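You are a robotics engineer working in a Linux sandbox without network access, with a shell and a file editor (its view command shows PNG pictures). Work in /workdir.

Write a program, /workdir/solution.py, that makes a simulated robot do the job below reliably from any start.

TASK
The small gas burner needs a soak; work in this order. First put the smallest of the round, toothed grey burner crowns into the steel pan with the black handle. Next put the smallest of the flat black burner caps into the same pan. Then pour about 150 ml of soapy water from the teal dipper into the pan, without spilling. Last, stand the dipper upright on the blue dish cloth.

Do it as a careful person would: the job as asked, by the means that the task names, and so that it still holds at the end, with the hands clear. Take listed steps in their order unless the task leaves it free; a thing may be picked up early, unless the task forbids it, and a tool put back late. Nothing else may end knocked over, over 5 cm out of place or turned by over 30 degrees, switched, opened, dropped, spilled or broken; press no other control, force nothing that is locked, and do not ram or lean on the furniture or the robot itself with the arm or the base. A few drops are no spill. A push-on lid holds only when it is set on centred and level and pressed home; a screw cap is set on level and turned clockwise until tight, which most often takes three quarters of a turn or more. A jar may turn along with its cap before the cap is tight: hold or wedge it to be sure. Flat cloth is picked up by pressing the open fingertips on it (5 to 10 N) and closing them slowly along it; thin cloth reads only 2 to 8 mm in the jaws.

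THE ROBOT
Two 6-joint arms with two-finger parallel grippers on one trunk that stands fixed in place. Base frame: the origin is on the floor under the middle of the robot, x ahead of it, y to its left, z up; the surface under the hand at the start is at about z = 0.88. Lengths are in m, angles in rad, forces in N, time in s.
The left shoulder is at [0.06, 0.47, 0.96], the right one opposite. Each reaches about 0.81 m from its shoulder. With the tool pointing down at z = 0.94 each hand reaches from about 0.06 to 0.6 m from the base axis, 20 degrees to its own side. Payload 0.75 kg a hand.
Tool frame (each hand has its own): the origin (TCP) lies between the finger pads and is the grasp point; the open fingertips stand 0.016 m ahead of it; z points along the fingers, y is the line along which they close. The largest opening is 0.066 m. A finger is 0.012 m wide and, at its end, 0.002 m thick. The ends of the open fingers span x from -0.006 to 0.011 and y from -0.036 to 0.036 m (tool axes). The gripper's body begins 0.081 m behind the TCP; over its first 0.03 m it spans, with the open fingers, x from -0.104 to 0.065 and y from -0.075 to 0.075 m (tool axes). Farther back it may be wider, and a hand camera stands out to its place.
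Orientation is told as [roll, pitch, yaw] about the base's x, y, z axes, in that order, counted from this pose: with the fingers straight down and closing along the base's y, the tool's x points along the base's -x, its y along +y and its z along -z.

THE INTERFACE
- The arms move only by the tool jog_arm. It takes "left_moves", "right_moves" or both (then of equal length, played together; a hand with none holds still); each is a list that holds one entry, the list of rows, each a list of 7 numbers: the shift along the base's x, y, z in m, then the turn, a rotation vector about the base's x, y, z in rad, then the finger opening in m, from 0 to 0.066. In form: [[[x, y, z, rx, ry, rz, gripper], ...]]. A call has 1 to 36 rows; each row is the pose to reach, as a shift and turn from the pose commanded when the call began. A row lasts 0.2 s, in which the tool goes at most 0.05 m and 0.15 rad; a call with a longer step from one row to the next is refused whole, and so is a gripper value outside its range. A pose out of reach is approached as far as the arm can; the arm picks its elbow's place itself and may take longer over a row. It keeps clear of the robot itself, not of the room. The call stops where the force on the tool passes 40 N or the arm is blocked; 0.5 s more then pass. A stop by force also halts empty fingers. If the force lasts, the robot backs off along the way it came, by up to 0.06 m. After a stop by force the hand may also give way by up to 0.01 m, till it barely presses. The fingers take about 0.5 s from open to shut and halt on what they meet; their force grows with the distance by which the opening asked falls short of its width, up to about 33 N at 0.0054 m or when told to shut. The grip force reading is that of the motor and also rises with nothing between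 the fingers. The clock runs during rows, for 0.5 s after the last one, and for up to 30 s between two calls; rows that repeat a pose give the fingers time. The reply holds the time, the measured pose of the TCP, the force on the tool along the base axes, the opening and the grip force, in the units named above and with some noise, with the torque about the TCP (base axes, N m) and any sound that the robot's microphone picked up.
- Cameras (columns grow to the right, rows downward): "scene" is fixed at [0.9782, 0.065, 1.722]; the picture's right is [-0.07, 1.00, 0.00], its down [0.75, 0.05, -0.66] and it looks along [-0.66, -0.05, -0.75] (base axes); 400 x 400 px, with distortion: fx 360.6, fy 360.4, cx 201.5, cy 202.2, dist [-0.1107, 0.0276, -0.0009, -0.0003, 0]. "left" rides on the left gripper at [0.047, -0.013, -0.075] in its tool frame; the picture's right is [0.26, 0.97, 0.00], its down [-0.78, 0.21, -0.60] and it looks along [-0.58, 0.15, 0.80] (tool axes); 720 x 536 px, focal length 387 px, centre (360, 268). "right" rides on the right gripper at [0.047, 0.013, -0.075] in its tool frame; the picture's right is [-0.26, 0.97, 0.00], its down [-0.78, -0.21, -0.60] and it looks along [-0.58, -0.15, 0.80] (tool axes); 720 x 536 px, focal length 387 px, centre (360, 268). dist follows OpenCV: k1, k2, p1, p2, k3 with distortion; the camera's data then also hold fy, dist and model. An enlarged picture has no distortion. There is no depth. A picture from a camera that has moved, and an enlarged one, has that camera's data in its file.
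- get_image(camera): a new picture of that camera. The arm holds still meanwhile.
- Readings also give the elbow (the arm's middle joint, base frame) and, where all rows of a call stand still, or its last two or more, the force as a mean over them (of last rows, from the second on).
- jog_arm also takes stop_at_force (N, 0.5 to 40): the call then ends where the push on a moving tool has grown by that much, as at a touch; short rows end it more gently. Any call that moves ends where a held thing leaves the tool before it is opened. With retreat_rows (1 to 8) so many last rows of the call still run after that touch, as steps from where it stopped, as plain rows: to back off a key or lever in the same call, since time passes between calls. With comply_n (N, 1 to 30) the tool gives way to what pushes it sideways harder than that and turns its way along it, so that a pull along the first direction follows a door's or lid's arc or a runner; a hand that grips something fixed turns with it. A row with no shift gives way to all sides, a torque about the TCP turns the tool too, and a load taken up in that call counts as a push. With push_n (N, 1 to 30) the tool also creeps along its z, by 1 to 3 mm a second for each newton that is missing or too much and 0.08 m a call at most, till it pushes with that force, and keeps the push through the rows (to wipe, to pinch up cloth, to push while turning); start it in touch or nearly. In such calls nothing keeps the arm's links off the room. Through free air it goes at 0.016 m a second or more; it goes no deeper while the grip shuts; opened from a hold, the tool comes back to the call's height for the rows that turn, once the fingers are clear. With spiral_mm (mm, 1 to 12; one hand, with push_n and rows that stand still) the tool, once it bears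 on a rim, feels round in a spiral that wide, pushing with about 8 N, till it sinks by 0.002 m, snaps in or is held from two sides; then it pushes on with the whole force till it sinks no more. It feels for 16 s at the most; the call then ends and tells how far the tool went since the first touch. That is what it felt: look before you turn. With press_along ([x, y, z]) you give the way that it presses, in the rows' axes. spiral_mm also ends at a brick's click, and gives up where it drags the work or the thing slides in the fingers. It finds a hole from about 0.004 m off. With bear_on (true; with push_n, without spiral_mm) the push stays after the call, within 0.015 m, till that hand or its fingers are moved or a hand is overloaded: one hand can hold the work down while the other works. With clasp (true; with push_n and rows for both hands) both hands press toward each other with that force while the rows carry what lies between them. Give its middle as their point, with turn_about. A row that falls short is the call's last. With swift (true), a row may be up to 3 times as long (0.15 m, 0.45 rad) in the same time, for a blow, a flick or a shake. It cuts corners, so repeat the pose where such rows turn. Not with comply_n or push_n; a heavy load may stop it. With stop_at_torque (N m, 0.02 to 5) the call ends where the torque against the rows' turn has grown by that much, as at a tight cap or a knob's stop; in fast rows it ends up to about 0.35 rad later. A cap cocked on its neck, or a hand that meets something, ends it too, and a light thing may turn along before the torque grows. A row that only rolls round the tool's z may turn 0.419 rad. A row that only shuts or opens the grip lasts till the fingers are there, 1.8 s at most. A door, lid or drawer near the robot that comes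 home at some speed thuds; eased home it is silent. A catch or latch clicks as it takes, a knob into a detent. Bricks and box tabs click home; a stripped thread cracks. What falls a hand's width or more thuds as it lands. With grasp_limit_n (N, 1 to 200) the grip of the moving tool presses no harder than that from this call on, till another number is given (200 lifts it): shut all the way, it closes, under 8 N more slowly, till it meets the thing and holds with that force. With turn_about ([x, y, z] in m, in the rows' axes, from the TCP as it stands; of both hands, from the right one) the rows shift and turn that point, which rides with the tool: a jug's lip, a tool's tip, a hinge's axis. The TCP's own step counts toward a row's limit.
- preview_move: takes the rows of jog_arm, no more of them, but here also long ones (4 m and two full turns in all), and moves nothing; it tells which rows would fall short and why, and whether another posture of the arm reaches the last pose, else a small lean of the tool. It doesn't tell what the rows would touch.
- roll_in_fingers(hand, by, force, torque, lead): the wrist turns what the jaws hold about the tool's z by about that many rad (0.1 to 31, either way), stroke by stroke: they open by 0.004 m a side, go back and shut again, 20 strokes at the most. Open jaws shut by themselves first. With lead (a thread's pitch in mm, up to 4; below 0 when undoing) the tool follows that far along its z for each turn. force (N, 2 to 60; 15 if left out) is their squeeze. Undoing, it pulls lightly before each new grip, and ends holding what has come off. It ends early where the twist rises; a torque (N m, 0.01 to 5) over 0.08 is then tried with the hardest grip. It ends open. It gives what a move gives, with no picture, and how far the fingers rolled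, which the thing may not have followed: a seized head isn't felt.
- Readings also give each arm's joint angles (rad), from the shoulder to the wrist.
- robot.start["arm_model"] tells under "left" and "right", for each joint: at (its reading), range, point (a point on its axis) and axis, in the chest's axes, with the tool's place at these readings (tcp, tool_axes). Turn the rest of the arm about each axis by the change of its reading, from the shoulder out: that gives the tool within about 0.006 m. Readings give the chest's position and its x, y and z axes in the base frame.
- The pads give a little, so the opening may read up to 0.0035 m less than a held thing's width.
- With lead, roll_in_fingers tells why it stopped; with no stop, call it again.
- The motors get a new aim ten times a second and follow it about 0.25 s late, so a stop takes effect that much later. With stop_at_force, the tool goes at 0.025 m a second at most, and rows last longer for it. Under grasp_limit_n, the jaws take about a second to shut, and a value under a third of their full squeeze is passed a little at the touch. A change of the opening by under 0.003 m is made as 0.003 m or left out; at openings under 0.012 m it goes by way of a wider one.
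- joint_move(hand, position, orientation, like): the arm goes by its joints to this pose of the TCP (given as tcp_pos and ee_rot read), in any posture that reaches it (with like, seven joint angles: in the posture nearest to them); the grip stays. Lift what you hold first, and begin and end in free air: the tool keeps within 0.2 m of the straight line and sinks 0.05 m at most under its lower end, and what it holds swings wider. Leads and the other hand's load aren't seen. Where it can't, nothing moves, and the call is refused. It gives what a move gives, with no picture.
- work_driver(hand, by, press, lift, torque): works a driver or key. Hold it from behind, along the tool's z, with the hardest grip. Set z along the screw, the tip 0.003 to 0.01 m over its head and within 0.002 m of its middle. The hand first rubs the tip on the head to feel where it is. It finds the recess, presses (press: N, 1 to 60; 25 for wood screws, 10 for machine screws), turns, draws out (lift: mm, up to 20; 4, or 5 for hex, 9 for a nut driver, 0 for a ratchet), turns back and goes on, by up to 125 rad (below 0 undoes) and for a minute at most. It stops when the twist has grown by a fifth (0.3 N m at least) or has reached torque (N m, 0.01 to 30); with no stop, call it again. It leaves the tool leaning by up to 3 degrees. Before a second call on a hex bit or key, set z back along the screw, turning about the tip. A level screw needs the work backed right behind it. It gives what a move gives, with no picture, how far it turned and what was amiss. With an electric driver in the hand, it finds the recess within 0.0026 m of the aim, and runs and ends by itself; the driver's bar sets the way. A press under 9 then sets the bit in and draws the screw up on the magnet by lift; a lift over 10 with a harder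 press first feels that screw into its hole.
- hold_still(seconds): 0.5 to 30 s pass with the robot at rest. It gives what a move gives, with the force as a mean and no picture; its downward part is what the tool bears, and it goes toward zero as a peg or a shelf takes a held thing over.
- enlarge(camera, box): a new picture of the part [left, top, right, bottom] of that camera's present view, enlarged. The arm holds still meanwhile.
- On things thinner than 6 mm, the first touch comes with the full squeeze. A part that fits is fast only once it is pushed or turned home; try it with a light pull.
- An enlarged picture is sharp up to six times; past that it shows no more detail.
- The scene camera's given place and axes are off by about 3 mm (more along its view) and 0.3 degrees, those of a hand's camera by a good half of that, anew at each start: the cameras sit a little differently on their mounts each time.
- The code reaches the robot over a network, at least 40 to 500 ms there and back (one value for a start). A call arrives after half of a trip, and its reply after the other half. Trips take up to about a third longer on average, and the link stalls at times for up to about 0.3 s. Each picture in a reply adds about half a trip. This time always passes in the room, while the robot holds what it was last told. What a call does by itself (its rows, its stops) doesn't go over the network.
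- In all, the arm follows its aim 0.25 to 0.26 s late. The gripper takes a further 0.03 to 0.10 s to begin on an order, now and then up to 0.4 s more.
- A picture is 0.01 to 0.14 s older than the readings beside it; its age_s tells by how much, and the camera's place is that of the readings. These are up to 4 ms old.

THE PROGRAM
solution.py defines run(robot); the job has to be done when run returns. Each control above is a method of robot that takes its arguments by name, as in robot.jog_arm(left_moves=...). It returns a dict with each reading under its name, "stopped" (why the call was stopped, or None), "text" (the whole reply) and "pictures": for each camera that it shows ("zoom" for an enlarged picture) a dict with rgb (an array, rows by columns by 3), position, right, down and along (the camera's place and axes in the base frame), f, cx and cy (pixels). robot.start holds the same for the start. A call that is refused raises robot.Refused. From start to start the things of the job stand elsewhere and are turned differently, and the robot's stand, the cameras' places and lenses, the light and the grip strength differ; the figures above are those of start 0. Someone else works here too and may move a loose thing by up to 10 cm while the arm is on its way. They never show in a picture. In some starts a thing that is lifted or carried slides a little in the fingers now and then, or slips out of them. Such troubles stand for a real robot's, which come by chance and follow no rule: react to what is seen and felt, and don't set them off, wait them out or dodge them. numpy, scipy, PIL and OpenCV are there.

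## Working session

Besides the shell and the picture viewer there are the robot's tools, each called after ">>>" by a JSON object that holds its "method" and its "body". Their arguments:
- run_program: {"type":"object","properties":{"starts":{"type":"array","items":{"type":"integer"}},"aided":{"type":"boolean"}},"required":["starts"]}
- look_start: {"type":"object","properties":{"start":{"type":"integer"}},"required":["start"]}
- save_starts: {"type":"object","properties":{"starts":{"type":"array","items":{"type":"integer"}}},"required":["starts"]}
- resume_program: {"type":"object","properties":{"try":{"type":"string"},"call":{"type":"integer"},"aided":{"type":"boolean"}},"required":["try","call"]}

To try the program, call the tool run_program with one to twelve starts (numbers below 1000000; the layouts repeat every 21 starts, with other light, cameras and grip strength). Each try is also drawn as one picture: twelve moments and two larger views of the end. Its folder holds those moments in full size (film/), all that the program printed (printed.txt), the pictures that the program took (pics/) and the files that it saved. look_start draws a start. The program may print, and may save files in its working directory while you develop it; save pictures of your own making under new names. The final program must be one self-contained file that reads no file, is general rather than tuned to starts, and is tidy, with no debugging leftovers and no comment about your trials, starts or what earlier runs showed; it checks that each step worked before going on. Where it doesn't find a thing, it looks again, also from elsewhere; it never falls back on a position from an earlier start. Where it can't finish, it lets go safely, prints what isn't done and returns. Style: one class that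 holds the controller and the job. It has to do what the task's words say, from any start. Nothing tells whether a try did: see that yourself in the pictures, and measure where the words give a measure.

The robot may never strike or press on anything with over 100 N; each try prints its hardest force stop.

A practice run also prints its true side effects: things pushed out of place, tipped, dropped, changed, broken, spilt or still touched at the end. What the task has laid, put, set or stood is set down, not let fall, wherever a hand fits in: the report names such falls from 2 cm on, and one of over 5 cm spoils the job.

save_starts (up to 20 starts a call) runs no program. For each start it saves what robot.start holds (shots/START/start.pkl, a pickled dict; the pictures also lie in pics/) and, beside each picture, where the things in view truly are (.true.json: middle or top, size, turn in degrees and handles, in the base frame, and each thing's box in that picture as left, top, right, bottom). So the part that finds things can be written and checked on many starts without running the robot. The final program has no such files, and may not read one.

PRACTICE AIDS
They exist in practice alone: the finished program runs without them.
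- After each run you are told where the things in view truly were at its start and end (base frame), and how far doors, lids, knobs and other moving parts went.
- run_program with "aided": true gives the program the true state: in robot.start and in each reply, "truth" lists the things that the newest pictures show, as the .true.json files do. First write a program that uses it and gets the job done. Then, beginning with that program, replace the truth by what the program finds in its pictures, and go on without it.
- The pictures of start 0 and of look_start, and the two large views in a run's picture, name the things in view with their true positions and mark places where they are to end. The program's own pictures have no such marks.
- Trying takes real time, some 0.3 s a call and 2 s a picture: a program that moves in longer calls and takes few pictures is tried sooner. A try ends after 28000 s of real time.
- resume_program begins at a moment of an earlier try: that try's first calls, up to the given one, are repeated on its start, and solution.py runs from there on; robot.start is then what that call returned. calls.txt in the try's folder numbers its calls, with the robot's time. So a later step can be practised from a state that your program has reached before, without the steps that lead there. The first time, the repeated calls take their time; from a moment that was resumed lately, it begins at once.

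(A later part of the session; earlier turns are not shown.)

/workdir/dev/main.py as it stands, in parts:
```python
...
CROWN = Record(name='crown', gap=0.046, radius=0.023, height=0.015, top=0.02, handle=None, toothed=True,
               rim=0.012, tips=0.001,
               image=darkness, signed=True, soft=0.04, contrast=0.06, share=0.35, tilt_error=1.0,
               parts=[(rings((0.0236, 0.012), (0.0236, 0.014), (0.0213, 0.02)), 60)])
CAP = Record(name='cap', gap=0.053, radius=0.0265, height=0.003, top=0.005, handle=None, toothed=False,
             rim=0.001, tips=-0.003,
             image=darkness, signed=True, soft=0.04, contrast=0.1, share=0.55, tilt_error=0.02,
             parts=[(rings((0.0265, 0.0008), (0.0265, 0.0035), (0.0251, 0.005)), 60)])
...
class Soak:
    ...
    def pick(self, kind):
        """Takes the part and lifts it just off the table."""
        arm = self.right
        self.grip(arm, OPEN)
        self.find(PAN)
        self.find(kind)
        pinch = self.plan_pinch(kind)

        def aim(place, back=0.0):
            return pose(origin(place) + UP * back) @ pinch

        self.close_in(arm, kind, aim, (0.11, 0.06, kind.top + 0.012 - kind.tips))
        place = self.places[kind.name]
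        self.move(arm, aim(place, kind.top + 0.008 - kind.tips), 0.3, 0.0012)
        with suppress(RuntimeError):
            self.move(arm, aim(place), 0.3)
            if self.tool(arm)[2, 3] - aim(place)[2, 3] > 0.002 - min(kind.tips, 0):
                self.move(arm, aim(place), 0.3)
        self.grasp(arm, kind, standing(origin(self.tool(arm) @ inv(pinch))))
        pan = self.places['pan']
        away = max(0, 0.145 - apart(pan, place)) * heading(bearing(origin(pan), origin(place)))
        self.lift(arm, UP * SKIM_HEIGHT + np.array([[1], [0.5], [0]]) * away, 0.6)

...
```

```bash
cd /workdir; cat dev/main.py | sed -n 860,1300p
```

```text
    def low_way(self, goal):
        """Joint angles that turn the hand and take it to the goal, with its part no higher than the things
        in the way demand, for a part that slips should not fall far. Also returns how many of them stay low."""
        arm, end = self.right, solve(self.right, goal)[0]
        if np.isnan(end).any():
            raise RuntimeError('the right arm does not reach there')
        stops = [arm.angles, np.r_[arm.angles[:5], end[5]], end]
        frames = true_tool(arm, np.vstack([np.linspace(a, b, 25) for a, b in zip(stops, stops[1:])]))
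        frames[:, 2, 3] += TABLE - apply(frames, self.load())[..., 2].min(1)
        heights = np.arange(SKIM_HEIGHT, 0.14, 0.005)[:, None]
        tight = self.room_for_load(pose(heights * UP)[:, None] @ frames) < 0.017
        heights = maximum_filter1d(np.maximum(tight * (heights + 0.005), SKIM_HEIGHT).max(0), 5)
        path = np.vstack([solve(arm, pose(heights[:, None] * UP) @ frames), end])
        reached = margin(arm, path) > -0.02
        return continuous(arm.angles[5], path[reached]), np.argmax(np.r_[heights, 1][reached] > SKIM_HEIGHT + 0.012)

    def plan_setting(self, kind):
        """The tool's frame for letting a part go low in the pan. The crown goes in the middle and the cap is leant
        on it, so that the water gets under both. The hand leans, so that its widening fingers pass the rim."""
        arm, pan = self.right, origin(self.places['pan']) * [1, 1, 0]
        outward = bearing(arm.points[1], pan)
        spins, leans, _ = block(outward + np.arange(-11, 12) * np.pi / 12, np.arange(10) * 0.075, 0).T
        rotations = turn((spins[:, None] + np.pi) * UP) @ turn(leans[:, None] * [0, 1, 0]) @ TOOL_DOWN
        turned = pose(-rotations @ origin(self.hold) * [1, 1, 0], rotations)
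        turned[:, 2, 3] = TABLE + PAN.floor - apply(turned, self.load())[..., 2].min(1)
        offsets, heights, _ = block(np.arange(9) * 0.004, (0.003, 0.008, 0.014, 0.021), 0).T
        spots = offsets[:, None, None] * heading(spins) + heights[:, None, None] * UP
        frames = (pose(pan + spots) @ turned).reshape(-1, 4, 4)
        parts = frames @ self.hold
        stretch = norm(apply(frames @ inv(arm.tool), arm.points[4:5])[:, 0] - arm.points[1], axis=1)
        score = 3 * np.minimum(self.room_for_load(frames), 0.002) - np.maximum(stretch - EASY_REACH, 0)
        score += 0.03 * parts[:, 2, 2] - parts[:, 2, 3] - 0.1 * stretch
        if 'crown' in self.places:
            score -= 2 * np.abs(norm((origin(parts) - origin(self.places['crown']))[:, :2], axis=1) - LEANING)
        else:
            score -= 0.4 * norm((origin(parts) - pan)[:, :2], axis=1)
        for batch in np.array_split(frames[np.argsort(-score)], 40):
            reach = np.minimum(margin(arm, solve(arm, batch)), margin(arm, solve(arm, self.over_pan(batch))))
            if reach.max() > 0.08:
                return batch[np.argmax(reach > 0.08)]
        raise RuntimeError('the hand cannot get into the pan')

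    def over_pan(self, setting):
        return pose(UP * 0.1 + 0.03 * heading(bearing(origin(self.places['pan']), self.right.points[1]))) @ setting

    def set_in_pan(self, kind):
        """Carries the part up to the pan, over its rim and down into it, and lets it go there."""
        arm, setting = self.right, self.plan_setting(kind)
        to_middle = (origin(self.places['pan']) - origin(setting @ self.hold)) * [1, 1, 0]
        path, low = self.low_way(pose(0.7 * to_middle + UP * 0.02) @ setting)
        self.follow(arm, path[:max(low, 1)], 1.4)
        self.check_place(PAN, 0.006)
        self.follow(arm, path[low:])
        self.move(arm, pose(UP * 0.015) @ setting, 0.5, 0.002)
        self.move(arm, setting, 0.3, 0.003)
        if self.tool(arm)[2, 3] - setting[2, 3] > 0.018:
            raise RuntimeError(f'the {kind.name} does not get down into the pan')
        self.places[kind.name] = standing(origin(self.tool(arm) @ self.hold), height=TABLE + PAN.floor)
        self.grip(arm, arm.gap + LETTING_GO)
        self.move(arm, self.over_pan(setting), 0.4)

    def put_back(self):
        """Sets the part in the right hand down where it was taken from."""
        arm, place = self.right, self.right.taken @ inv(self.hold)
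        self.follow(arm, self.low_way(pose(UP * SKIM_HEIGHT) @ place)[0])
        self.move(arm, pose(UP * 0.002) @ place, 0.3)
        self.places[arm.holding.name] = arm.taken
        self.grip(arm, OPEN)

    def lies_in_pan(self, kind):
        """Looks into the pan for the part, from another side if need be."""
        arm, expected = self.right, self.places.pop(kind.name, None)
        self.grip(arm, OPEN)
        for twist in (0.0, 1.2, -1.2):
            if self.peer(arm, origin(self.places['pan']), 0.2, twist, 0.15):
                self.sight(arm, PAN)
                pan, spread = origin(self.places['pan']), (0.01, 0.01, 0.008, 0.15, 0.15, 0.05)
                frame = self.spot(self.hand_view(arm), kind, pan, 0.045, spread, TABLE + PAN.floor)
                if frame is not None and self.in_pan(origin(frame), kind):
                    seen = standing(origin(frame), height=TABLE + PAN.floor)
                    self.places[kind.name] = seen if expected is None or apart(expected, seen) > 0.008 else expected
                    return True
        return False

    def put_in_pan(self, kind):
        if self.right.holding is not kind:
            if kind.name not in self.places and self.lies_in_pan(kind):
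                return
            self.pick(kind)
        self.set_in_pan(kind)
        if not self.lies_in_pan(kind):
            raise RuntimeError(f'the {kind.name} is not to be seen in the pan')

    # -------------------------------------------------------------- the dipper

    def take_dipper(self):
        """Takes the dipper by its handle and lifts it just off the table."""
        arm = self.left

        def aim(place, back):
            return self.before(arm, place @ HANDLE_GRIP, back)

        self.park(self.right)
        self.grip(arm, OPEN)
        self.find(PAN)
        self.find(DIPPER)
        if len(arm.sights) < 3:
            self.learn_arm(arm, DIPPER, 0.17)
        self.close_in(arm, DIPPER, aim, (0.13, 0.085))
        place = self.places['dipper']
        for back in (0.045, 0.0):
            self.move(arm, aim(place, back), 0.4, 0.002)
            self.check_place(DIPPER, 0.012)
        self.grasp(arm, DIPPER, self.places['dipper'])
        self.watch_dipper()
        inward = heading(bearing(origin(self.tool(arm)), arm.points[1]))
        self.lift(arm, UP * 0.028 + np.arange(4)[:, None] * 0.015 * inward, 0.15, 0.006)
        self.hold = self.hold @ pose(GRIPPED, turn([0, -0.06, 0])) @ pose(-GRIPPED)
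        self.watch_dipper()

    def dipper(self):
        return self.tool(self.left) @ self.hold

    def watch_dipper(self):
        """Sees how the dipper hangs in the hand. Returns the picture, or None if it does not show that."""
        expected = self.dipper()
        view = self.zoom(apply(expected, np.array([[0.02, 0, 0.055]]))[0], 0.115)
        for slip in sorted(block(0, np.arange(-1, 5) * -0.1, (-0.08, 0, 0.08)), key=norm):
            guess = expected @ pose(BEARING, turn(slip)) @ pose(-BEARING)
            frame, share = fit(view, DIPPER, guess, (0.004, 0.004, 0.004, 0.06, 0.06, 0.04), 0.008, GRIPPED)
            if share > 0.28:
                self.hold = inv(self.tool(self.left)) @ frame
                return view
        return None

    def dipper_load(self):
        """Points of the dipper and of the hand that holds it, in the dipper's frame."""
        return np.vstack([DIPPER_BODY, apply(inv(self.hold), np.vstack([fingers(OPEN), PALM])[::3])])

    def room_for(self, frames):
        """The left arm's joint angles with the dipper at the frames, and how far it then stays from the pan."""
        angles = solve(self.left, frames @ inv(self.hold)).reshape(*frames.shape[:-2], 6)
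        return angles, self.clearance(apply(frames, self.dipper_load()), ignore=['crown', 'cap'])

    def bring(self, frames, speed):
        """Takes the dipper through the frames, and rights it if the fingers tell that it has slid meanwhile."""
        arm, gap = self.left, self.left.gap
        self.follow(arm, continuous(arm.angles[5], solve(arm, frames @ inv(self.hold))), speed)
        if abs(arm.gap - gap) > 0.0015:
            self.steady(frames[-1])

    def steady(self, frame, within=0.003):
        """Brings the dipper itself to a frame near by, however it now hangs in the hand."""
        self.watch_dipper()
        self.move(self.left, frame @ inv(self.hold), 0.3, within)

    def raised(self, frames, first, last):
        """Lifts ways of the dipper off the table, from the first height to the last one, and between them no higher
        than the things in the way demand, for a dipper that slips should not fall far."""
        points, heights = apply(frames, self.dipper_load()), np.full(frames.shape[:2], TABLE + SKIM_HEIGHT)
        for height in np.arange(TABLE + SKIM_HEIGHT, CARRY_HEIGHT, 0.008):
            tight = self.clearance(points + UP * height, ignore=['crown', 'cap']) < 0.012
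            heights[tight] = height + 0.008
        depths = points[..., 0].max(-1)
        heights[(depths > BARE_DEPTH) & (depths > depths[:, :1] + 0.003)] = CARRY_HEIGHT
        heights = maximum_filter1d(heights, 3)
        heights = np.c_[np.full(len(heights), first), heights, np.full(len(heights), last)]
        heights = np.minimum(np.maximum.accumulate(heights, 1), np.maximum.accumulate(heights[:, ::-1], 1)[:, ::-1])
        return pose(heights[:, 1:, None] * UP) @ np.concatenate([frames, frames[:, -1:]], 1)

    def plan_carry(self, goal):
        """The level dipper's frames on a short, low way to the goal that the wrist can follow."""
        arm, now = self.left, self.dipper()
        start, share = np.r_[origin(now)[:2], 0, yaw_of(now)], np.linspace(0, 1, 15)[1:, None]
        ways, spin = [], wrap(yaw_of(goal) - yaw_of(now))
        for spin in (spin, spin - 2 * np.pi * np.sign(spin)):
            end = np.r_[origin(goal)[:2], 0, start[3] + spin]
            for x, gone, turned in block((-0.1, -0.05, 0, 0.05), (0, 0.25, 0.5), (0, 0.25, 0.5, 0.75, 1)):
                stops = [start, start + (end - start) * [gone, gone, 0, turned] + [x, 0, 0, 0], end]
                ways.append(np.vstack([start] + [a + share * (b - a) for a, b in zip(stops, stops[1:])]))
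        ways = np.array(ways)
        frames = pose(ways[..., :3], turn(ways[..., 3].reshape(-1, 1) * UP).reshape(*ways.shape[:2], 3, 3))
        frames = self.raised(frames, now[2, 3], goal[2, 3])
        angles, room = self.room_for(frames)
        reach, bend = margin(arm, continuous(arm.angles[5], angles)), np.nan_to_num(angles[..., 2])
        score = 10 * np.minimum(reach, 0.12) + 60 * np.minimum(room, 0.012) + np.minimum(bend, 1)
        score += 10 * np.minimum(frames[..., 0, 3], TABLE_EDGE + 0.06)
        steps = norm(np.diff(apply(frames, DIPPER_BODY[::16]), axis=1), axis=-1).max(-1)
        effort = (steps * (1 + 30 * (frames[:, 1:, 2, 3] - TABLE - SKIM_HEIGHT))).sum(1)
        best = np.argmax(score.min(1) + score.mean(1) - effort)
        if reach[best].min() < -0.02 or room[best].min() < 0:
            raise RuntimeError('there is no way to carry the dipper')
        return frames[best]

    def carry(self, goal):
        """Carries the dipper to the goal in legs, seeing before each that the hold and the way are still good."""
        frames = self.plan_carry(goal)
        heights = frames[:, 2, 3]
        low, risen = np.argmax(heights > heights[0] + 0.01), np.argmax(heights > heights.max() - 0.01) + 1
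        for leg in np.split(frames, [low // 2, low, risen]):
            self.check_hold()
            if len(leg) and norm(leg[-1] - self.dipper()) > 0.01:
                self.check_place(PAN, 0.012)
                self.bring(leg, 0.6)

    def check_hold(self):
        """Sets the dipper down, to be taken anew, if it is near the table and has slid far toward the fingertips."""
        now = self.dipper()
        if self.left.gap > self.left.first_gap + 0.003 and now[2, 3] < TABLE + 0.04:
            self.set_down(standing(origin(now), yaw_of(now)))
            raise RuntimeError('the dipper slid in the hand')

    def pouring(self, azimuth, tilts):
        """The dipper's frames with its foot just over the pan, tilted to its spout."""
        tilts = np.atleast_1d(tilts)
        heights = TABLE + PAN.top + np.interp(tilts, (0, DRY_TILT), (0.02, 0.012))
        feet = origin(self.places['pan']) * [1, 1, 0] - FOOT_BEHIND * heading(azimuth) + heights[:, None] * UP
        return pose(feet, turn(UP * (azimuth + np.pi / 2)) @ turn(tilts[:, None] * [1, 0, 0])) @ pose(-DIPPER_FOOT)

    def plan_pour(self):
        """The direction to pour in: free of the pan's handle, easy on the arm and open to the scene camera."""
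        azimuths = np.radians(np.arange(-40, 111, 10))
        angles, room = self.room_for(np.array([self.pouring(azimuth, np.arange(7) * 0.11) for azimuth in azimuths]))
        camera = bearing(origin(self.places['pan']), origin(self.scene.frame))
        score = 10 * np.minimum(margin(self.left, angles), 0.2) + 200 * np.minimum(room, 0.008)
        score = (score + 3 * np.minimum(np.nan_to_num(angles[..., 2]), 1.35)).min(1)
        score += 1.5 * np.minimum(np.abs(wrap(azimuths + np.pi / 2 - camera)), 1.0) - 0.1 * np.abs(azimuths - 0.4)
        for blind in self.blind:
            score -= np.abs(azimuths - blind) < 0.3
        return azimuths[np.argmax(score)]

    def hover(self, azimuth):
        """Holds the dipper level over the pan, and sees that the pan is still there."""
        level = self.pouring(azimuth, 0)[0]
        if apart(self.dipper(), level) > 0.02:
            self.carry(level)
        self.steady(level)
        self.check_place(PAN, 0.006)

    def gauge(self, azimuth):
        """Millilitres in the level dipper, read from the water's edge on its far wall."""
        for _ in range(3):
            self.wait(2.0)
            view = self.watch_dipper()
            if view is not None:
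                line = water_line(view, self.dipper())
                if np.isfinite(line).sum() >= 12:
                    return water_below(0, UP * np.nanpercentile(line, 30))
        self.blind.append(azimuth)
        raise RuntimeError('the water in the dipper is not to be seen')

    def tilt_for(self, kept):
        """The tilt at which so many millilitres stay in the dipper."""
        tilts = np.linspace(1.3, 0.05, 126)
        return np.interp(kept - self.held_back, [water_below(tilt, DIPPER_LIP) for tilt in tilts], tilts)

    def tip(self, azimuth, dry, tilt):
        """Tips the dipper to the tilt, slowly from where it is still `dry`, lets it run off and rights it."""
        self.bring(self.pouring(azimuth, np.linspace(0, dry, 8)), 0.5)
        self.steady(self.pouring(azimuth, dry)[0])
        self.check_place(PAN, 0.006)
        self.bring(self.pouring(azimuth, np.linspace(dry, tilt, 8)), 0.1)
        self.wait(6.0)
        self.watch_dipper()
        self.tipped = np.arcsin(self.dipper()[2, 1])
        self.bring(self.pouring(azimuth, np.linspace(tilt, dry, 8)), 0.5)
        self.wait(2.0)
        self.bring(self.pouring(azimuth, np.linspace(dry, 0, 8)), 0.5)

    def pour(self):
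        """Pours a little less than is wanted, measures what has left the dipper and makes up the rest."""
        if not self.left.holding:
            self.take_dipper()
        else:
            self.find(PAN)
        azimuth = self.plan_pour()
        for _ in range(TRIES):
            self.hover(azimuth)
            water = self.gauge(azimuth)
            self.full = self.full or water
            self.poured = self.full - water
            if self.poured > WANTED_ML - 14:
                return
            if self.tipped:
                self.held_back = np.clip(water - water_below(self.tipped, DIPPER_LIP), HELD_BACK - 50, HELD_BACK + 50)
            tilt = self.tilt_for(self.full - WANTED_ML + 3)
            self.tip(azimuth, max(self.tilt_for(water) - 0.08, DRY_TILT), tilt)
        raise RuntimeError('the water does not run as it should')

    def plan_standing(self, place):
        """The dipper's frame at the place, turned so that the arm reaches it well and clear of the pan."""
        yaws = np.radians(np.arange(60, 241, 10))
        frames = pose(place, turn(yaws[:, None] * UP))[:, None] @ pose(np.array([0, 0.05, 0.12])[:, None] * UP)
        angles, room = self.room_for(frames)
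        score = 2 * np.minimum(margin(self.left, angles), 0.6).min(1) + 60 * np.minimum(room, 0.03).min(1)
        return frames[np.argmax(score - 0.3 * np.abs(yaws - 2.6)), 0]

    def set_down(self, goal):
        """Lowers the dipper from just over the goal till it stands, and lets it go."""
        arm = self.left
        for height in (0.02, 0.006):
            self.steady(pose(UP * height) @ goal, 0.004)
        for _ in range(2):
            self.watch_dipper()
            with suppress(RuntimeError):
                self.move(arm, pose(-UP * 0.001) @ goal @ inv(self.hold), 0.12)
            self.watch_dipper()
            if self.dipper()[2, 3] < TABLE + 0.005:
                break
        self.places['dipper'] = standing(origin(self.dipper()), yaw_of(self.dipper()))
        self.grip(arm, OPEN)
        self.withdraw(arm)

    def stand_dipper(self):
        if not self.left.holding:
            self.take_dipper()
        goal = self.plan_standing(self.find_cloth())
        self.carry(pose(UP * 0.05) @ goal)
        places = self.see_cloth()
        if len(places) and norm(places - origin(goal), axis=1).min() > 0.025:
            raise RuntimeError('the cloth is not where it was')
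        self.set_down(goal)
        self.park(self.left)
        self.find(DIPPER)
        if norm(self.find_cloth() - origin(self.places['dipper'])) > 0.04:
            raise RuntimeError('the dipper does not stand on the cloth')

    # -------------------------------------------------------------- the job

    def survey(self):
        """Finds the things of the job and learns how the right arm's readings err."""
        self.find(DIPPER)
        self.range_scene()
        for kind in (DIPPER, PAN, CAP, CROWN):
            self.find(kind)
        self.learn_arm(self.right, CAP, 0.15)
        if self.peer(self.right, origin(self.places['pan']), 0.2, 0.0, 0.15):
            self.sight(self.right, PAN)

    def draw_back(self):
        """Frees the right hand and takes both hands out of the way."""
        if self.right.holding:
            self.put_back()
        for arm in (self.right, self.left):
            self.withdraw(arm)
            self.park(arm)

    def persist(self, step):
        """Does a step. Where it goes wrong, the hands draw back and it begins anew from what is then seen."""
        for tries_left in reversed(range(TRIES)):
            try:
                return step()
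            except (RuntimeError, self.robot.Refused) as trouble:
                if not tries_left:
                    raise
                print(f'Trying again: {trouble}.')
            with suppress(RuntimeError, self.robot.Refused):
                self.draw_back()

    def let_go(self):
        """Puts what the hands hold back where it was taken from, and takes them clear."""
        if self.left.holding:
            self.carry(pose(UP * 0.04) @ self.left.taken)
            self.set_down(self.left.taken)
        self.draw_back()

    def run(self):
        steps = [('find the things', self.survey),
                 ('put the crown into the pan', lambda: self.put_in_pan(CROWN)),
                 ('put the cap into the pan', lambda: self.put_in_pan(CAP)),
                 ('pour the water', self.pour),
                 ('stand the dipper on the cloth', self.stand_dipper)]
        try:
            while steps:
                self.persist(steps[0][1])
                del steps[0]
            print(f'Done; about {self.poured:.0f} ml were poured.')
        except (RuntimeError, self.robot.Refused) as trouble:
            with suppress(RuntimeError, self.robot.Refused):
                self.persist(self.let_go)
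            left_over = ', '.join(name for name, _ in steps)
            print(f'Gave up, as {trouble}; {self.poured:.0f} ml were poured. Not done: {left_over}.')


def run(robot):
    Soak(robot).run()
```

```bash
cd /workdir; cat dev/harness.py; cat dev/tr.sh; ls runs | tail -30; awk 'length>120' dev/main.py | wc -l; python -m pyflakes dev/main.py 2>&1 | head
```

```text
# ======== debug harness (practice only) ========
import pickle, time, traceback, functools
np.set_printoptions(precision=4, suppress=True, linewidth=200)
def lean_of(frame): return np.arccos(np.clip(abs(frame[2, 2]), 0, 1))
LOG=[]; TRUTH={}; OUT=[]
def say(*a): OUT.append(' '.join(str(x) for x in a))
def true_place(name):
    key={'pan':'milk pan','dipper':'water dipper','cap':'small burner cap','crown':'small burner crown','cloth':'dish cloth'}[name]
    t=TRUTH.get(key)
    if t is None: return np.full(3,np.nan)
    if name in('pan','dipper'):
        p=np.array(t['handles'][0])-{'pan':.16,'dipper':.135}[name]*heading(np.radians(t['yaw'])); p[2]=t['foot_top_z'][0]; return p
    return np.r_[t['centre'][:2],t.get('foot_top_z',[.88])[0]]
class Spy:
    def __init__(s,r):
        s.r=r; s.start=r.start; s.Refused=r.Refused; s.t=0; s.add('start',{},r.start)
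    def add(s,n,k,o):
        for t in o.get('truth',[]): TRUTH[t['name']]=t
        s.t=o.get('time_s',s.t)
        o=dict(o); o['pictures']={c:{**p,'rgb':None,'jpg':cv2.imencode('.png' if c=='zoom' else '.jpg',p['rgb'],[cv2.IMWRITE_JPEG_QUALITY,95])[1]} for c,p in o.get('pictures',{}).items()}
        LOG.append((n,k,o))
        x=[l for l in o.get('text','').split('\n') if not l.startswith(('left_','right_','time','chest','taken')) and 'joints allow' not in l and 'times;' not in l and l]
        if n!='start' and (x or o.get('stopped')): say('   >>',len(LOG)-1,o.get('stopped'),x)
    def __getattr__(s,n):
        def f(**k):
            o=getattr(s.r,n)(**k); s.add(n,k,o); return o
        return f
def brief(x):
    if isinstance(x,Record): return getattr(x,'name','view')
    if isinstance(x,np.ndarray) and x.shape==(4,4): return f'<{origin(x)} y{np.degrees(yaw_of(x)):.0f} l{np.degrees(lean_of(x)):.1f}>'
    if isinstance(x,np.ndarray): return str(x) if x.size<8 else '[..]'
    if isinstance(x,float): return f'{x:.4g}'
    if callable(x) or isinstance(x,(list,tuple)): return '.'
    return str(x)
DEPTH=[0]; STATE=[]
def trace(name,extra=None):
    if not hasattr(Soak,name): return
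    f=getattr(Soak,name)
    @functools.wraps(f)
    def g(s,*a,**k):
        DEPTH[0]+=1; n0=len(LOG); c=time.process_time()
        try: r=f(s,*a,**k)
        except RuntimeError as e:
            say(' '*(DEPTH[0]-1)+f'[{n0}-{len(LOG)-1} t{s.robot.t:.0f}] {name}({", ".join(map(brief,a))}) !! {e}'); raise
        finally: DEPTH[0]-=1
        say(' '*DEPTH[0]+f'[{n0}-{len(LOG)-1} t{s.robot.t:.0f} c{time.process_time()-c:.1f}] {name}({", ".join(map(brief,a))}) -> {brief(r)}',extra(s,r,*a) if extra else '')
        return r
    setattr(Soak,name,g)
def err(s,kind):
    return f'err {((origin(s.places[kind.name])-true_place(kind.name))*1000).round(1)} yaw {np.degrees(yaw_of(s.places[kind.name])):.1f}' if kind.name in s.places else ''
def moved(s,r,arm,frame,*a):
    t=s.tool(arm); return f'miss {((origin(t)-origin(frame))*1000).round(1)} {np.degrees(turn_vector(t[:3,:3]@frame[:3,:3].T)).round(1)} F {LOG[-1][2].get(arm.name+"_force")} m {margin(arm,arm.angles):.2f}'
trace('move',moved); trace('travel',moved)
trace('grip',lambda s,r,arm,*a:f'gap {arm.gap} F {LOG[-1][2].get(arm.name+"_force")} z {s.tool(arm)[2,3]:.4f}')
trace('look_for',lambda s,r,k,*a:err(s,k))
trace('sight',lambda s,r,arm,k,*a:err(s,k)+f' dq {np.degrees(arm.offsets).round(1)} T {(arm.shift*1000).round(1)} m {(arm.mount_shift*1000).round(1)}')
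trace('lies_in_pan',lambda s,r,k:err(s,k)+f' true rel {((true_place(k.name)-true_place("pan"))*1000).round(1)} tilt {TRUTH.get("small burner "+k.name,{}).get("tilt")} pan {true_place("pan")}')
def held(s,*a):
    t=TRUTH.get('water dipper',{}); d=s.dipper(); H=apply(d,np.array([[.135,0,.082]]))[0]
    if 'handles' not in t: return f'D {brief(d)} gap {s.left.gap}'
    return f"D {brief(d)} tiltxy {np.degrees(np.arcsin(d[2,:2])).round(1)} true tilt {t.get('tilt')} yaw {t.get('yaw')} foot {t.get('foot_top_z')} low {apply(d,DIPPER_BODY)[:,2].min():.4f} dH {((H-t['handles'][0])*1000).round(1)} gap {s.left.gap}"
for n in ['watch_dipper','carry','bring']: trace(n,held)
for n in ['plan_pinch','plan_setting','pick','set_in_pan','take_dipper','pour','stand_dipper','set_down','plan_pour','plan_standing','find','survey','put_in_pan','hover']: trace(n)
trace('see_cloth',lambda s,r:f'{r.mean(0) if len(r) else None} n {len(r)}')
trace('tip',lambda s,*a:f'tipped {np.degrees(s.tipped):.2f}')
trace('gauge',lambda s,r,*a:f'poured {(s.full or r)-r:.0f} held_back {r-water_below(s.tipped,DIPPER_LIP):.0f}')
trace('range_scene',lambda s,r:f'{s.scene_shift}')
JOGS=[]
_jog=Soak.jog
def jog(s,arm,path):
    b=(arm.angles.copy(),arm.asked.copy(),arm.slack.copy()); r=_jog(s,arm,path)
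    JOGS.append((len(LOG)-1,arm.name,getattr(arm.holding,'name',None),*b,np.array(path),arm.angles.copy(),arm.asked.copy(),arm.slack.copy())); return r
Soak.jog=jog
_fit=fit
def fit(view,kind,frame,*a):
    r=_fit(view,kind,frame,*a)
    say(' '*DEPTH[0]+f' . fit {kind.name} pic {len(LOG)-1} {brief(r[0])} share {r[1]:.2f}')
    STATE.append((len(LOG)-1,kind.name,view.frame.copy(),frame,r[0],r[1]))
    return r
def run(robot):
    spy=Spy(robot); s=None
    try:
        s=Soak(spy); (experiment if 'experiment' in globals() else Soak.run)(s)
    except Exception: say(traceback.format_exc()); print(traceback.format_exc()[-300:])
    finally:
        if s is not None and 'pan' in s.places and 'experiment' not in globals(): s.zoom(origin(s.places['pan'])+UP*.03,.09); STATE.append((len(LOG)-1,'end',s.scene_shift,s.places))
        open('trace.txt','w').write('\n'.join(OUT)+'\n')
        pickle.dump(LOG,open('log.pkl','wb')); pickle.dump(STATE,open('fits.pkl','wb')); pickle.dump(JOGS,open('jogs.pkl','wb'))
trace('check_place'); trace('put_back'); trace('draw_back')
trace('low_way',lambda s,r,*a:f'low {r[1]} of {len(r[0])}')
def followed(s,r,arm,path,*a):
    t=s.tool(arm); e=true_tool(arm,path[-1])[0]
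    return f'at {origin(t)} miss {((origin(t)-origin(e))*1000).round(1)} q3 {arm.angles[2]:.2f} gap {arm.gap}'

_follow=Soak.follow
def follow(s,arm,path,*a):
    n0=len(LOG); r=_follow(s,arm,path,*a)
    if arm is s.right and arm.holding: say(' '*DEPTH[0]+f'[{n0}-{len(LOG)-1} t{s.robot.t:.0f}] follow',followed(s,r,arm,path))
    return r
Soak.follow=follow
#!/bin/bash
# tr.sh run-dir [pattern]
grep -v -e ' fit ' -e 'stops so far: [0-9]*, the hardest at [0-9]* N.\]$' $1/trace.txt | sed 's/  */ /g' | grep -E "${2:-.}" | cut -c1-${3:-200}
032_start120
032_start48
032_start55
032_start61
033_start101
034_start101
035_start130
035_start131
035_start132
035_start133
035_start134
035_start135
035_start136
035_start137
035_start138
035_start139
035_start140
035_start141
036_start142
036_start143
036_start144
036_start145
036_start146
036_start147
036_start148
036_start149
036_start150
036_start151
036_start152
036_start153
0
python3.13: No module named pyflakes
```

```bash
cd /workdir/dev; ls ../runs/036_start146; head -c 1500 ../runs/036_start146/calls.txt; echo; grep -n "" ../runs/036_start146/printed.txt | sed -n 1,10p | cut -c1-250; cat t50.py
```

```text
calls.txt
film
film.png
fits.pkl
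jogs.pkl
log.pkl
pics
printed.txt
solution.py
trace.txt
1 1.0 s joint_move
2 2.2 s joint_move
3 4.4 s jog_arm
4 9.3 s jog_arm
5 9.8 s get_image
6 10.6 s enlarge
7 11.3 s enlarge
8 12.1 s enlarge
9 12.8 s enlarge
10 13.6 s get_image
11 14.3 s enlarge
12 15.1 s get_image
13 15.9 s enlarge
14 16.6 s get_image
15 17.4 s enlarge
16 21.6 s jog_arm
17 22.1 s get_image
18 28.3 s jog_arm
19 28.8 s get_image
20 35.1 s jog_arm
21 40.8 s jog_arm
22 41.3 s get_image
23 48.1 s jog_arm
24 48.5 s get_image
25 51.0 s jog_arm
26 51.5 s enlarge
27 52.2 s enlarge
28 57.2 s jog_arm
29 59.0 s jog_arm
30 59.4 s get_image
31 62.7 s jog_arm
32 63.1 s get_image
33 66.1 s jog_arm
34 66.5 s get_image
35 68.8 s jog_arm
36 71.6 s jog_arm
37 73.7 s jog_arm
38 75.9 s jog_arm
39 82.4 s jog_arm
40 88.0 s jog_arm
41 88.4 s enlarge
42 93.5 s jog_arm
43 95.2 s jog_arm
44 97.4 s jog_arm
45 99.5 s jog_arm
46 104.1 s jog_arm
47 106.2 s jog_arm
48 113.0 s jog_arm
49 119.8 s jog_arm
50 120.2 s get_image
51 121.2 s get_image
52 123.5 s jog_arm
53 124.0 s enlarge
54 124.7 s enlarge
55 130.3 s jog_arm
56 135.4 s jog_arm
57 137.2 s jog_arm
58 137.7 s get_image
59 141.0 s jog_arm
60 141.4 s get_image
61 144.5 s jog_arm
62 145.0 s get_image
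63 149.4 s jog_arm
64 155.4 s jog_arm
65 157.3 s jog_arm
66 157.8 s enlarge
67 158.6 s enlarge
68 164.3 s jog_arm
69 166.1 s jog_arm
70 166.5 s get_image
71 170.0 s jog_arm
72 170.5 s get_image
73 173.8 s jog_arm
74 174.2 s get_image
75 176.6 s jog_arm
76 178.8 s jog_arm
77 180.6 s jog_arm
78 181.8 s jog_arm
79 184.0 s jog_arm
80 189.7 s jog
1:Trying again: the cap is not where it was.
2:Done; about 164 ml were poured.
import glob,pickle,os,sys,numpy as np
tot={'dipper':0,'crown':0,'cap':0}
lo=int(sys.argv[1])
for d in sorted(glob.glob('/workdir/runs/*')):
    if not os.path.exists(d+'/log.pkl') or int(os.path.basename(d)[:3])<lo: continue
    L=[(n,x[2]) for n,x in enumerate(pickle.load(open(d+'/log.pkl','rb'))) if 'left_grip_force' in x[2] and 'right_grip_force' in x[2]]
    ev=[]
    for (_,p),(n,o) in zip(L,L[1:]):
        for a in ('left','right'):
            H=lambda o:o[a+'_grip_force']>10 and o[a+'_finger_gap']>.01
            h,hp=H(o),H(p)
            nm=lambda o:'dipper' if a=='left' else 'cap' if o[a+'_finger_gap']>.05 else 'crown'
            if h and not hp: tot[nm(o)]+=1; t0=o['time_s']; z0=o[a+'_tcp_pos'][2]
            if hp and not h and o[a+'_finger_gap']<.01: ev.append(f"{nm(p)} LOST@{n} t+{o['time_s']-t0:.0f} dz{(o[a+'_tcp_pos'][2]-z0)*1e3:.0f}")
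            if hp and h and abs(o[a+'_finger_gap']-p[a+'_finger_gap'])>.0012: ev.append(f"{nm(p)} gap@{n} t+{o['time_s']-t0:.0f} {p[a+'_finger_gap']*1e3:.1f}>{o[a+'_finger_gap']*1e3:.1f}")
    if ev: print(os.path.basename(d),'; '.join(ev))
print(tot)
```

```bash
cd /workdir/dev; for d in ../runs/035_* ../runs/036_*; do echo "== $d"; ./tr.sh $d '(move|grip)\(' 400 | awk '{a[NR]=$0} END{for(i=1;i<=NR;i++) if(a[i] ~ /grip\(right, 0\)/){for(j=i-2;j<=i;j++) print a[j]}}' | sed -E 's/^ *\[[0-9-]+ t[0-9]+ c[0-9.]+\] //; s/<\[[^>]*\] y[^>]*>//; s/-> None//' | grep -v '0.0012' | cut -c1-120 ; done | head -150
```

```text
== ../runs/035_start130
move(right, , 0.3)  miss [1.5 0.4 2.3] [-0. -0.3 -0. ] F [4.3, 1.2, 5.6] m 0.45
move(right, , 0.3)  miss [-0.1 -0.7 -1. ] [ 0. 0.1 -0.2] F [18.9, 7.2, 10.2] m 0.45
grip(right, 0)  gap 0.0462 F [12.5, 4.6, 8.8] z 0.8961
move(right, , 0.3)  miss [ 1.9 -0.1 4.2] [ 0. -0.5 -0.7] F [3.0, 2.1, 10.1] m 0.73
grip(right, 0)  gap 0.0522 F [-1.0, -0.1, 8.6] z 0.8967
== ../runs/035_start131
move(right, , 0.3)  miss [0.2 1.3 1.3] [0.1 0.1 0. ] F [-0.2, 1.5, 8.0] m 0.73
grip(right, 0)  gap 0.0462 F [-2.0, -3.6, 5.4] z 0.8984
move(right, , 0.3)  miss [0.6 0.7 6.1] [-0.1 -0.4 0. ] F [7.6, 2.8, 15.5] m 0.75
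move(right, , 0.3)  miss [0.4 1. 6. ] [ 0.4 -0.7 0.5] F [1.4, 1.5, 22.3] m 0.76
grip(right, 0)  gap 0.0527 F [1.3, 1.7, 23.0] z 0.8987
== ../runs/035_start132
move(right, , 0.3)  miss [0.6 0.7 1.1] [-0.1 -0.1 0.2] F [3.5, 4.0, 5.4] m 0.69
grip(right, 0)  gap 0.0462 F [5.8, 9.7, 10.7] z 0.8979
move(right, , 0.3)  miss [ 1.9 -1.5 4.4] [ 0.1 -0.4 0. ] F [5.3, 1.3, 8.6] m 0.48
grip(right, 0)  gap 0.0525 F [7.8, 2.7, 10.1] z 0.8966
== ../runs/035_start133
move(right, , 0.3)  miss [ 0. -0.6 1.5] [ 0. -0.1 0. ] F [1.1, 3.2, 5.8] m 0.75
grip(right, 0)  gap 0.0462 F [0.3, 2.5, 6.8] z 0.8979
move(right, , 0.3)  miss [-0.1 -1. 0.4] [-0.2 0.2 -0.1] F [2.3, 1.7, 7.0] m 0.64
grip(right, 0)  gap 0.0528 F [0.4, 1.2, 7.6] z 0.8928
== ../runs/035_start134
move(right, , 0.3)  miss [-0.1 0. -0.4] [ 0.1 0.3 -0.1] F [2.6, 1.3, 5.8] m 0.65
grip(right, 0)  gap 0.0461 F [1.2, 1.1, 7.1] z 0.8960
move(right, , 0.3)  miss [ 0.4 -0.7 3.9] [ 0.1 -0.5 -0.2] F [2.4, -0.9, 7.5] m 0.51
grip(right, 0)  gap 0.0525 F [2.2, 0.8, 8.2] z 0.8958
== ../runs/035_start135
move(right, , 0.3)  miss [0.8 1.8 2.2] [ 0.3 0.1 -0.1] F [0.2, 1.8, 5.5] m 0.86
move(right, , 0.3)  miss [-0.2 0.1 -1. ] [0.2 0.1 0. ] F [1.5, 3.2, 4.0] m 0.86
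grip(right, 0)  gap 0.0462 F [0.9, 1.6, 4.2] z 0.8960
move(right, , 0.3)  miss [0.2 0.9 3.5] [ 0.4 -0.3 0. ] F [4.9, 1.1, 9.1] m 0.67
grip(right, 0)  gap 0.0525 F [8.8, 3.7, 12.6] z 0.8956
== ../runs/035_start136
move(right, , 0.3)  miss [-0.1 -0.7 0.6] [-0.2 -0.2 -0. ] F [1.3, 0.3, 8.2] m 0.85
grip(right, 0)  gap 0.0462 F [1.9, 2.2, 9.1] z 0.8983
move(right, , 0.3)  miss [0.7 0.1 5.1] [-0.1 -0.5 -1.1] F [6.2, 4.4, 19.4] m 0.82
move(right, , 0.3)  miss [ 0.5 -0.1 4.7] [ 0. -0.7 -0.7] F [0.0, 2.0, 27.6] m 0.83
grip(right, 0)  gap 0.0622 F [2.0, 2.0, 0.9] z 0.8979
move(right, , 0.3)  miss [ 1. -0. 4.7] [-0.5 -0.5 -0.5] F [1.5, 1.5, 16.9] m 0.82
grip(right, 0)  gap 0.0525 F [1.5, 1.4, 17.3] z 0.8979
== ../runs/035_start137
move(right, , 0.3)  miss [-0.2 0.3 -0. ] [-0.1 -0. 0.1] F [2.8, 2.1, 11.1] m 0.82
grip(right, 0)  gap 0.046 F [5.5, 2.4, 12.8] z 0.8973
move(right, , 0.3)  miss [ 0.3 -0.6 5. ] [-0. -0.6 -0.3] F [10.4, 1.7, 14.5] m 0.61
move(right, , 0.3)  miss [ 0.2 -0.2 5.3] [ 0.1 -0.4 -0.3] F [-15.3, -6.2, 12.3] m 0.61
grip(right, 0)  gap 0.0526 F [8.5, 1.4, 19.7] z 0.8972
== ../runs/035_start138
move(right, , 0.3)  miss [-0.3 -0.4 0. ] [-0.1 0.2 -0.2] F [1.4, -0.4, 6.9] m 0.86
grip(right, 0)  gap 0.0461 F [-4.6, -4.0, 5.4] z 0.8970
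move(right, , 0.3)  miss [ 0.7 -0.4 4.4] [ 0.3 -0.6 -0. ] F [-6.4, -2.1, 3.4] m 0.55
grip(right, 0)  gap 0.0526 F [4.8, 0.5, 8.0] z 0.8963
== ../runs/035_start139
move(right, , 0.3)  miss [0. 0.7 1. ] [ 0.2 -0.4 -0. ] F [2.7, 0.7, 6.1] m 0.74
grip(right, 0)  gap 0.0464 F [-6.0, -4.7, 3.5] z 0.8975
move(right, , 0.3)  miss [-0.5 -0.8 2.1] [-0.3 -0.2 -0.1] F [9.4, 6.3, 11.2] m 0.55
grip(right, 0)  gap 0.0526 F [-2.1, -2.6, 6.5] z 0.8947
move(right, , 0.3)  miss [-1.3 -0.6 1. ] [-0.1 -0. 0.1] F [4.6, 2.0, 8.4] m 0.73
grip(right, 0)  gap 0.0526 F [3.8, 2.6, 8.4] z 0.8949
== ../runs/035_start140
move(right, , 0.3)  miss [-0.1 -0.3 -0.5] [-0.3 -0.2 0.1] F [1.8, 2.1, 5.5] m 0.67
grip(right, 0)  gap 0.0459 F [-5.2, -12.8, 2.2] z 0.8966
move(right, , 0.3)  miss [0.8 0.2 3.6] [-0.1 -0.1 0. ] F [7.8, 3.8, 13.2] m 0.65
grip(right, 0)  gap 0.0525 F [11.0, 5.0, 16.2] z 0.8954
== ../runs/035_start141
move(right, , 0.3)  miss [-0.3 1.3 2.4] [ 0.3 0.1 -0.1] F [1.8, 4.1, 5.3] m 0.66
move(right, , 0.3)  miss [ 0.8 -0.2 0.2] [ 0.1 -0.3 -0.1] F [2.3, 4.0, 6.2] m 0.66
grip(right, 0)  gap 0.0462 F [1.2, 3.4, 8.1] z 0.8958
move(right, , 0.3)  miss [-0.6 0.2 3.8] [ 0.4 -0. -0.1] F [3.3, 3.3, 8.8] m 0.61
grip(right, 0)  gap 0.0524 F [5.2, 3.2, 10.8] z 0.8963
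== ../runs/036_start142
move(right, , 0.3)  miss [-0.4 -0.4 0.2] [-0.3 0.2 -0.2] F [2.8, 1.1, 8.1] m 0.49
grip(right, 0)  gap 0.0456 F [13.3, 7.1, 12.6] z 0.8968
move(right, , 0.3)  miss [ 0.5 -0.7 4.9] [0.2 0.1 0.4] F [5.7, 1.4, 17.4] m 0.72
grip(right, 0)  gap 0.0528 F [4.5, 2.5, 16.7] z 0.8972
== ../runs/036_start143
move(right, , 0.3)  miss [-0.5 2. -1.7] [ 0.1 -0.2 -0.1] F [-4.5, -2.8, 3.0] m 0.86
grip(right, 0)  gap 0.0462 F [0.9, -0.1, 6.7] z 0.8954
move(right, , 0.3)  miss [ 0.6 -0.7 2.4] [ 0.1 -0.6 0.2] F [4.9, 1.3, 6.4] m 0.72
move(right, , 0.3)  miss [-0.8 -0.7 -1.9] [-0.2 0.5 -0.1] F [-15.8, -10.1, -1.9] m 0.71
grip(right, 0)  gap 0.0462 F [-5.6, -3.9, 2.0] z 0.8951
move(right, , 0.3)  miss [0.1 0.9 3.8] [-0. -0.3 -0.1] F [2.4, 2.8, 14.6] m 0.80
grip(right, 0)  gap 0.0524 F [5.5, 1.6, 14.1] z 0.8954
== ../runs/036_start144
move(right, , 0.3)  miss [-0.1 0.4 1.5] [ 0.1 -0.1 -0. ] F [2.8, 2.4, 6.3] m 0.70
grip(right, 0)  gap 0.0462 F [-2.5, -1.2, 6.1] z 0.8988
move(right, , 0.3)  miss [ 0.6 -0.1 2.7] [-0.1 -0. -0.2] F [6.6, 2.7, 11.0] m 0.51
grip(right, 0)  gap 0.0524 F [3.2, -0.3, 11.6] z 0.8951
== ../runs/036_start145
move(right, , 0.3)  miss [ 0.6 -0.6 0.1] [ 0.4 0. -0. ] F [2.8, 1.8, 6.5] m 0.70
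grip(right, 0)  gap 0.0461 F [-1.4, 0.9, 6.8] z 0.8972
move(right, , 0.3)  miss [-1.3 0.8 6.3] [ 0.3 -0.2 0.2] F [-3.3, -0.9, 6.6] m 0.44
move(right, , 0.3)  miss [-0.4 1.7 6. ] [ 0.5 -0.4 0.3] F [-22.2, -12.7, 7.2] m 0.44
grip(right, 0)  gap 0.0526 F [-15.6, -10.7, 7.9] z 0.8985
== ../runs/036_start146
move(right, , 0.3)  miss [1.3 0. 0.2] [ 0.3 0.1 -0.1] F [1.6, 1.0, 5.8] m 0.74
grip(right, 0)  gap 0.0461 F [-6.2, -0.9, 2.7] z 0.8965
move(right, , 0.3)  miss [ 0.4 -0.3 5.1] [ 0.4 -0. 0. ] F [1.2, -2.0, 16.4] m 0.99
move(right, , 0.3)  miss [0.6 0. 4.8] [ 0.3 -0.2 0. ] F [1.0, -6.4, 26.9] m 0.99
grip(right, 0)  gap 0.0619 F [-1.8, -0.4, -0.6] z 0.8984
== ../runs/036_start147
move(right, , 0.3)  miss [-0.1 -0.6 0.6] [0.3 0. 0.1] F [1.3, 0.5, 8.7] m 0.78
grip(right, 0)  gap 0.0444 F [-1.8, -3.6, 5.7] z 0.8977
move(right, , 0.3)  miss [2.2 1.5 6.6] [ 0.4 -0.8 0.2] F [2.5, 1.2, 11.0] m 0.73
move(right, , 0.3)  miss [2.4 1.3 6.3] [ 0.5 -0.8 -0.1] F [11.1, 7.4, 22.3] m 0.73
grip(right, 0)  gap 0.0526 F [3.5, -0.2, 20.7] z 0.8985
== ../runs/036_start148
move(right, , 0.3)  miss [ 0.4 -0.1 2. ] [ 0.1 -0.6 0. ] F [3.3, 2.5, 6.2] m 0.80
move(right, , 0.3)  miss [-1.2 -0. -2. ] [-0.2 0.3 -0.1] F [-13.9, -8.5, -1.8] m 0.80
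grip(right, 0)  gap 0.0462 F [-11.6, -7.2, -0.4] z 0.8955
move(right, , 0.3)  miss [0.3 1.3 2. ] [-0. -0.4 0.3] F [7.9, 1.1, 10.4] m 0.58
grip(right, 0)  gap 0.0526 F [2.4, 0.2, 7.3] z 0.8942
== ../runs/036_start149
move(right, , 0.3)  miss [ 1.5 -0.4 0.4] [-0.1 -0.1 -0.5] F [1.5, 1.5, 6.8] m 0.77
grip(right, 0)  gap 0.0462 F [-1.1, -1.4, 5.5] z 0.8969
move(right, , 0.3)  miss [1.7 0.9 3.4] [ 0.2 -0.3 0.1] F [2.6, 2.5, 6.6] m 0.56
grip(right, 0)  gap 0.0526 F [12.8, 6.1, 13.0] z 0.8956
== ../runs/036_start150
move(right, , 0.3)  miss [-1. -0.2 0.6] [ 0.4 -0.3 0.1] F [2.1, 1.4, 6.2] m 0.72
grip(right, 0)  gap 0.0463 F [-0.3, 1.4, 7.2] z 0.8976
move(right, , 0.3)  miss [ 1.4 -1.1 3.1] [ 0.2 -0.1 -0.2] F [5.2, 1.8, 11.9] m 0.60
grip(right, 0)  gap 0.0526 F [-2.3, -1.1, 9.6] z 0.8957
== ../runs/036_start151
move(right, , 0.3)  miss [ 0.1 -0.4 2.2] [ 0.2 -0.1 -0.2] F [3.8, 2.9, 5.4] m 0.46
move(right, , 0.3)  miss [ 1.9 0.1 -0.1] [ 0.1 -0.1 -0.1] F [-19.3, -10.1, -2.8] m 0.45
grip(right, 0)  gap 0.0462 F [-4.4, -3.3, 2.0] z 0.8972
move(right, , 0.3)  miss [-0.3 -0.2 3.6] [-0.1 -0.3 0.1] F [8.1, 4.3, 14.8] m 0.74
grip(right, 0)  gap 0.0524 F [2.3, 1.6, 11.9] z 0.8959
== ../runs/036_start152
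move(right, , 0.3)  miss [-0.9 0.6 1. ] [-0.1 0.1 -0. ] F [1.0, 1.3, 5.3] m 0.45
grip(right, 0)  gap 0.0456 F [5.7, 15.9, 8.1] z 0.8977
move(right, , 0.3)  miss [0.6 0.1 5.7] [ 0. -0.6 -0.6] F [3.7, 2.0, 17.7] m 0.75
move(right, , 0.3)  miss [0.5 0.1 5.7] [ 0.1 -0.7 -0.6] F [6.8, 1.9, 26.7] m 0.76
grip(right, 0)  gap 0.0524 F [-6.2, -5.2, 20.4] z 0.8978
== ../runs/036_start153
move(right, , 0.3)  miss [-0.2 1.4 0.4] [-0.2 -0.1 0.3] F [2.7, 3.5, 5.5] m 0.69
grip(right, 0)  gap 0.046 F [3.8, 9.2, 10.4] z 0.8976
move(right, , 0.3)  miss [0.3 0.5 2.6] [ 0.1 -0.3 0.2] F [-0.6, -1.2, 6.5] m 0.48
grip(right, 0)  gap 0.0526 F [13.8, 5.2, 12.1] z 0.8953
```

```bash
cd /workdir/dev; cp main.py main_036.py; python - <<'E'
s=open('main.py').read()
s=s.replace("rim=0.012, tips=0.001,\n","rim=0.012, tips=0.001, shortfall=0.002,\n")
s=s.replace("rim=0.001, tips=-0.003,\n","rim=0.001, tips=-0.003, shortfall=0.008,\n")
s=s.replace("> 0.002 - min(kind.tips, 0):","> kind.shortfall:")
open('main.py','w').write(s)
E
diff main.py main_036.py; python - <<'E'
import ast,re
s=open('/workdir/dev/main.py').read()
t=ast.parse(s)
names=[n.name for n in ast.walk(t) if isinstance(n,(ast.FunctionDef,ast.ClassDef))]+[x.id for n in t.body if isinstance(n,ast.Assign) for x in n.targets if isinstance(x,ast.Name)]
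for n in names:
    if len(re.findall(r'\b'+n+r'\b',s))<2: print('unused',n)
for n in ast.walk(t):
    if isinstance(n,ast.Call) and getattr(n.func,'id','')=='Record':
        for k in n.keywords:
            if k.arg and not re.search(r'\.'+k.arg+r'\b',s): print('unused field',k.arg)
for n in set(re.findall(r'self\.(\w+)',s)):
    if len(re.findall(r'self\.'+n+r'\b',s))<2 and 'def '+n not in s: print('attr once',n)
E
grep -n '#' main.py; cp main.py ../solution.py
```

```text
346c346
<                rim=0.012, tips=0.001, shortfall=0.002,
---
>                rim=0.012, tips=0.001,
350c350
<              rim=0.001, tips=-0.003, shortfall=0.008,
---
>              rim=0.001, tips=-0.003,
842c842
<             if self.tool(arm)[2, 3] - aim(place)[2, 3] > kind.shortfall:
---
>             if self.tool(arm)[2, 3] - aim(place)[2, 3] > 0.002 - min(kind.tips, 0):
unused __init__
unused field seen
15:# Beyond this depth the worktop is taken to be crowded.
30:# The joints sag by so many radians for each metre of the hand's lever; friction grows with what they bear.
38:# ------------------------------------------------------------------ geometry
121:# ------------------------------------------------------------------ kinematics
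180:# ------------------------------------------------------------------ pictures
343:# ------------------------------------------------------------------ the things
369:# The hand takes the dipper's handle from its sides, leaning back so that the handle's end bears under the hand.
376:# A slow stream runs down the dipper's wall and leaves it at the foot, so foot and spout both go over the pan.
382:# The water stands over the lip before it runs: about so many millilitres stay in beyond what a level allows.
384:# Water is this share of the volume that the cone under its visible edge has.
427:    # -------------------------------------------------------------- arms
595:    # -------------------------------------------------------------- seeing
796:    # -------------------------------------------------------------- crown and cap
954:    # -------------------------------------------------------------- the dipper
1188:    # -------------------------------------------------------------- the job
```

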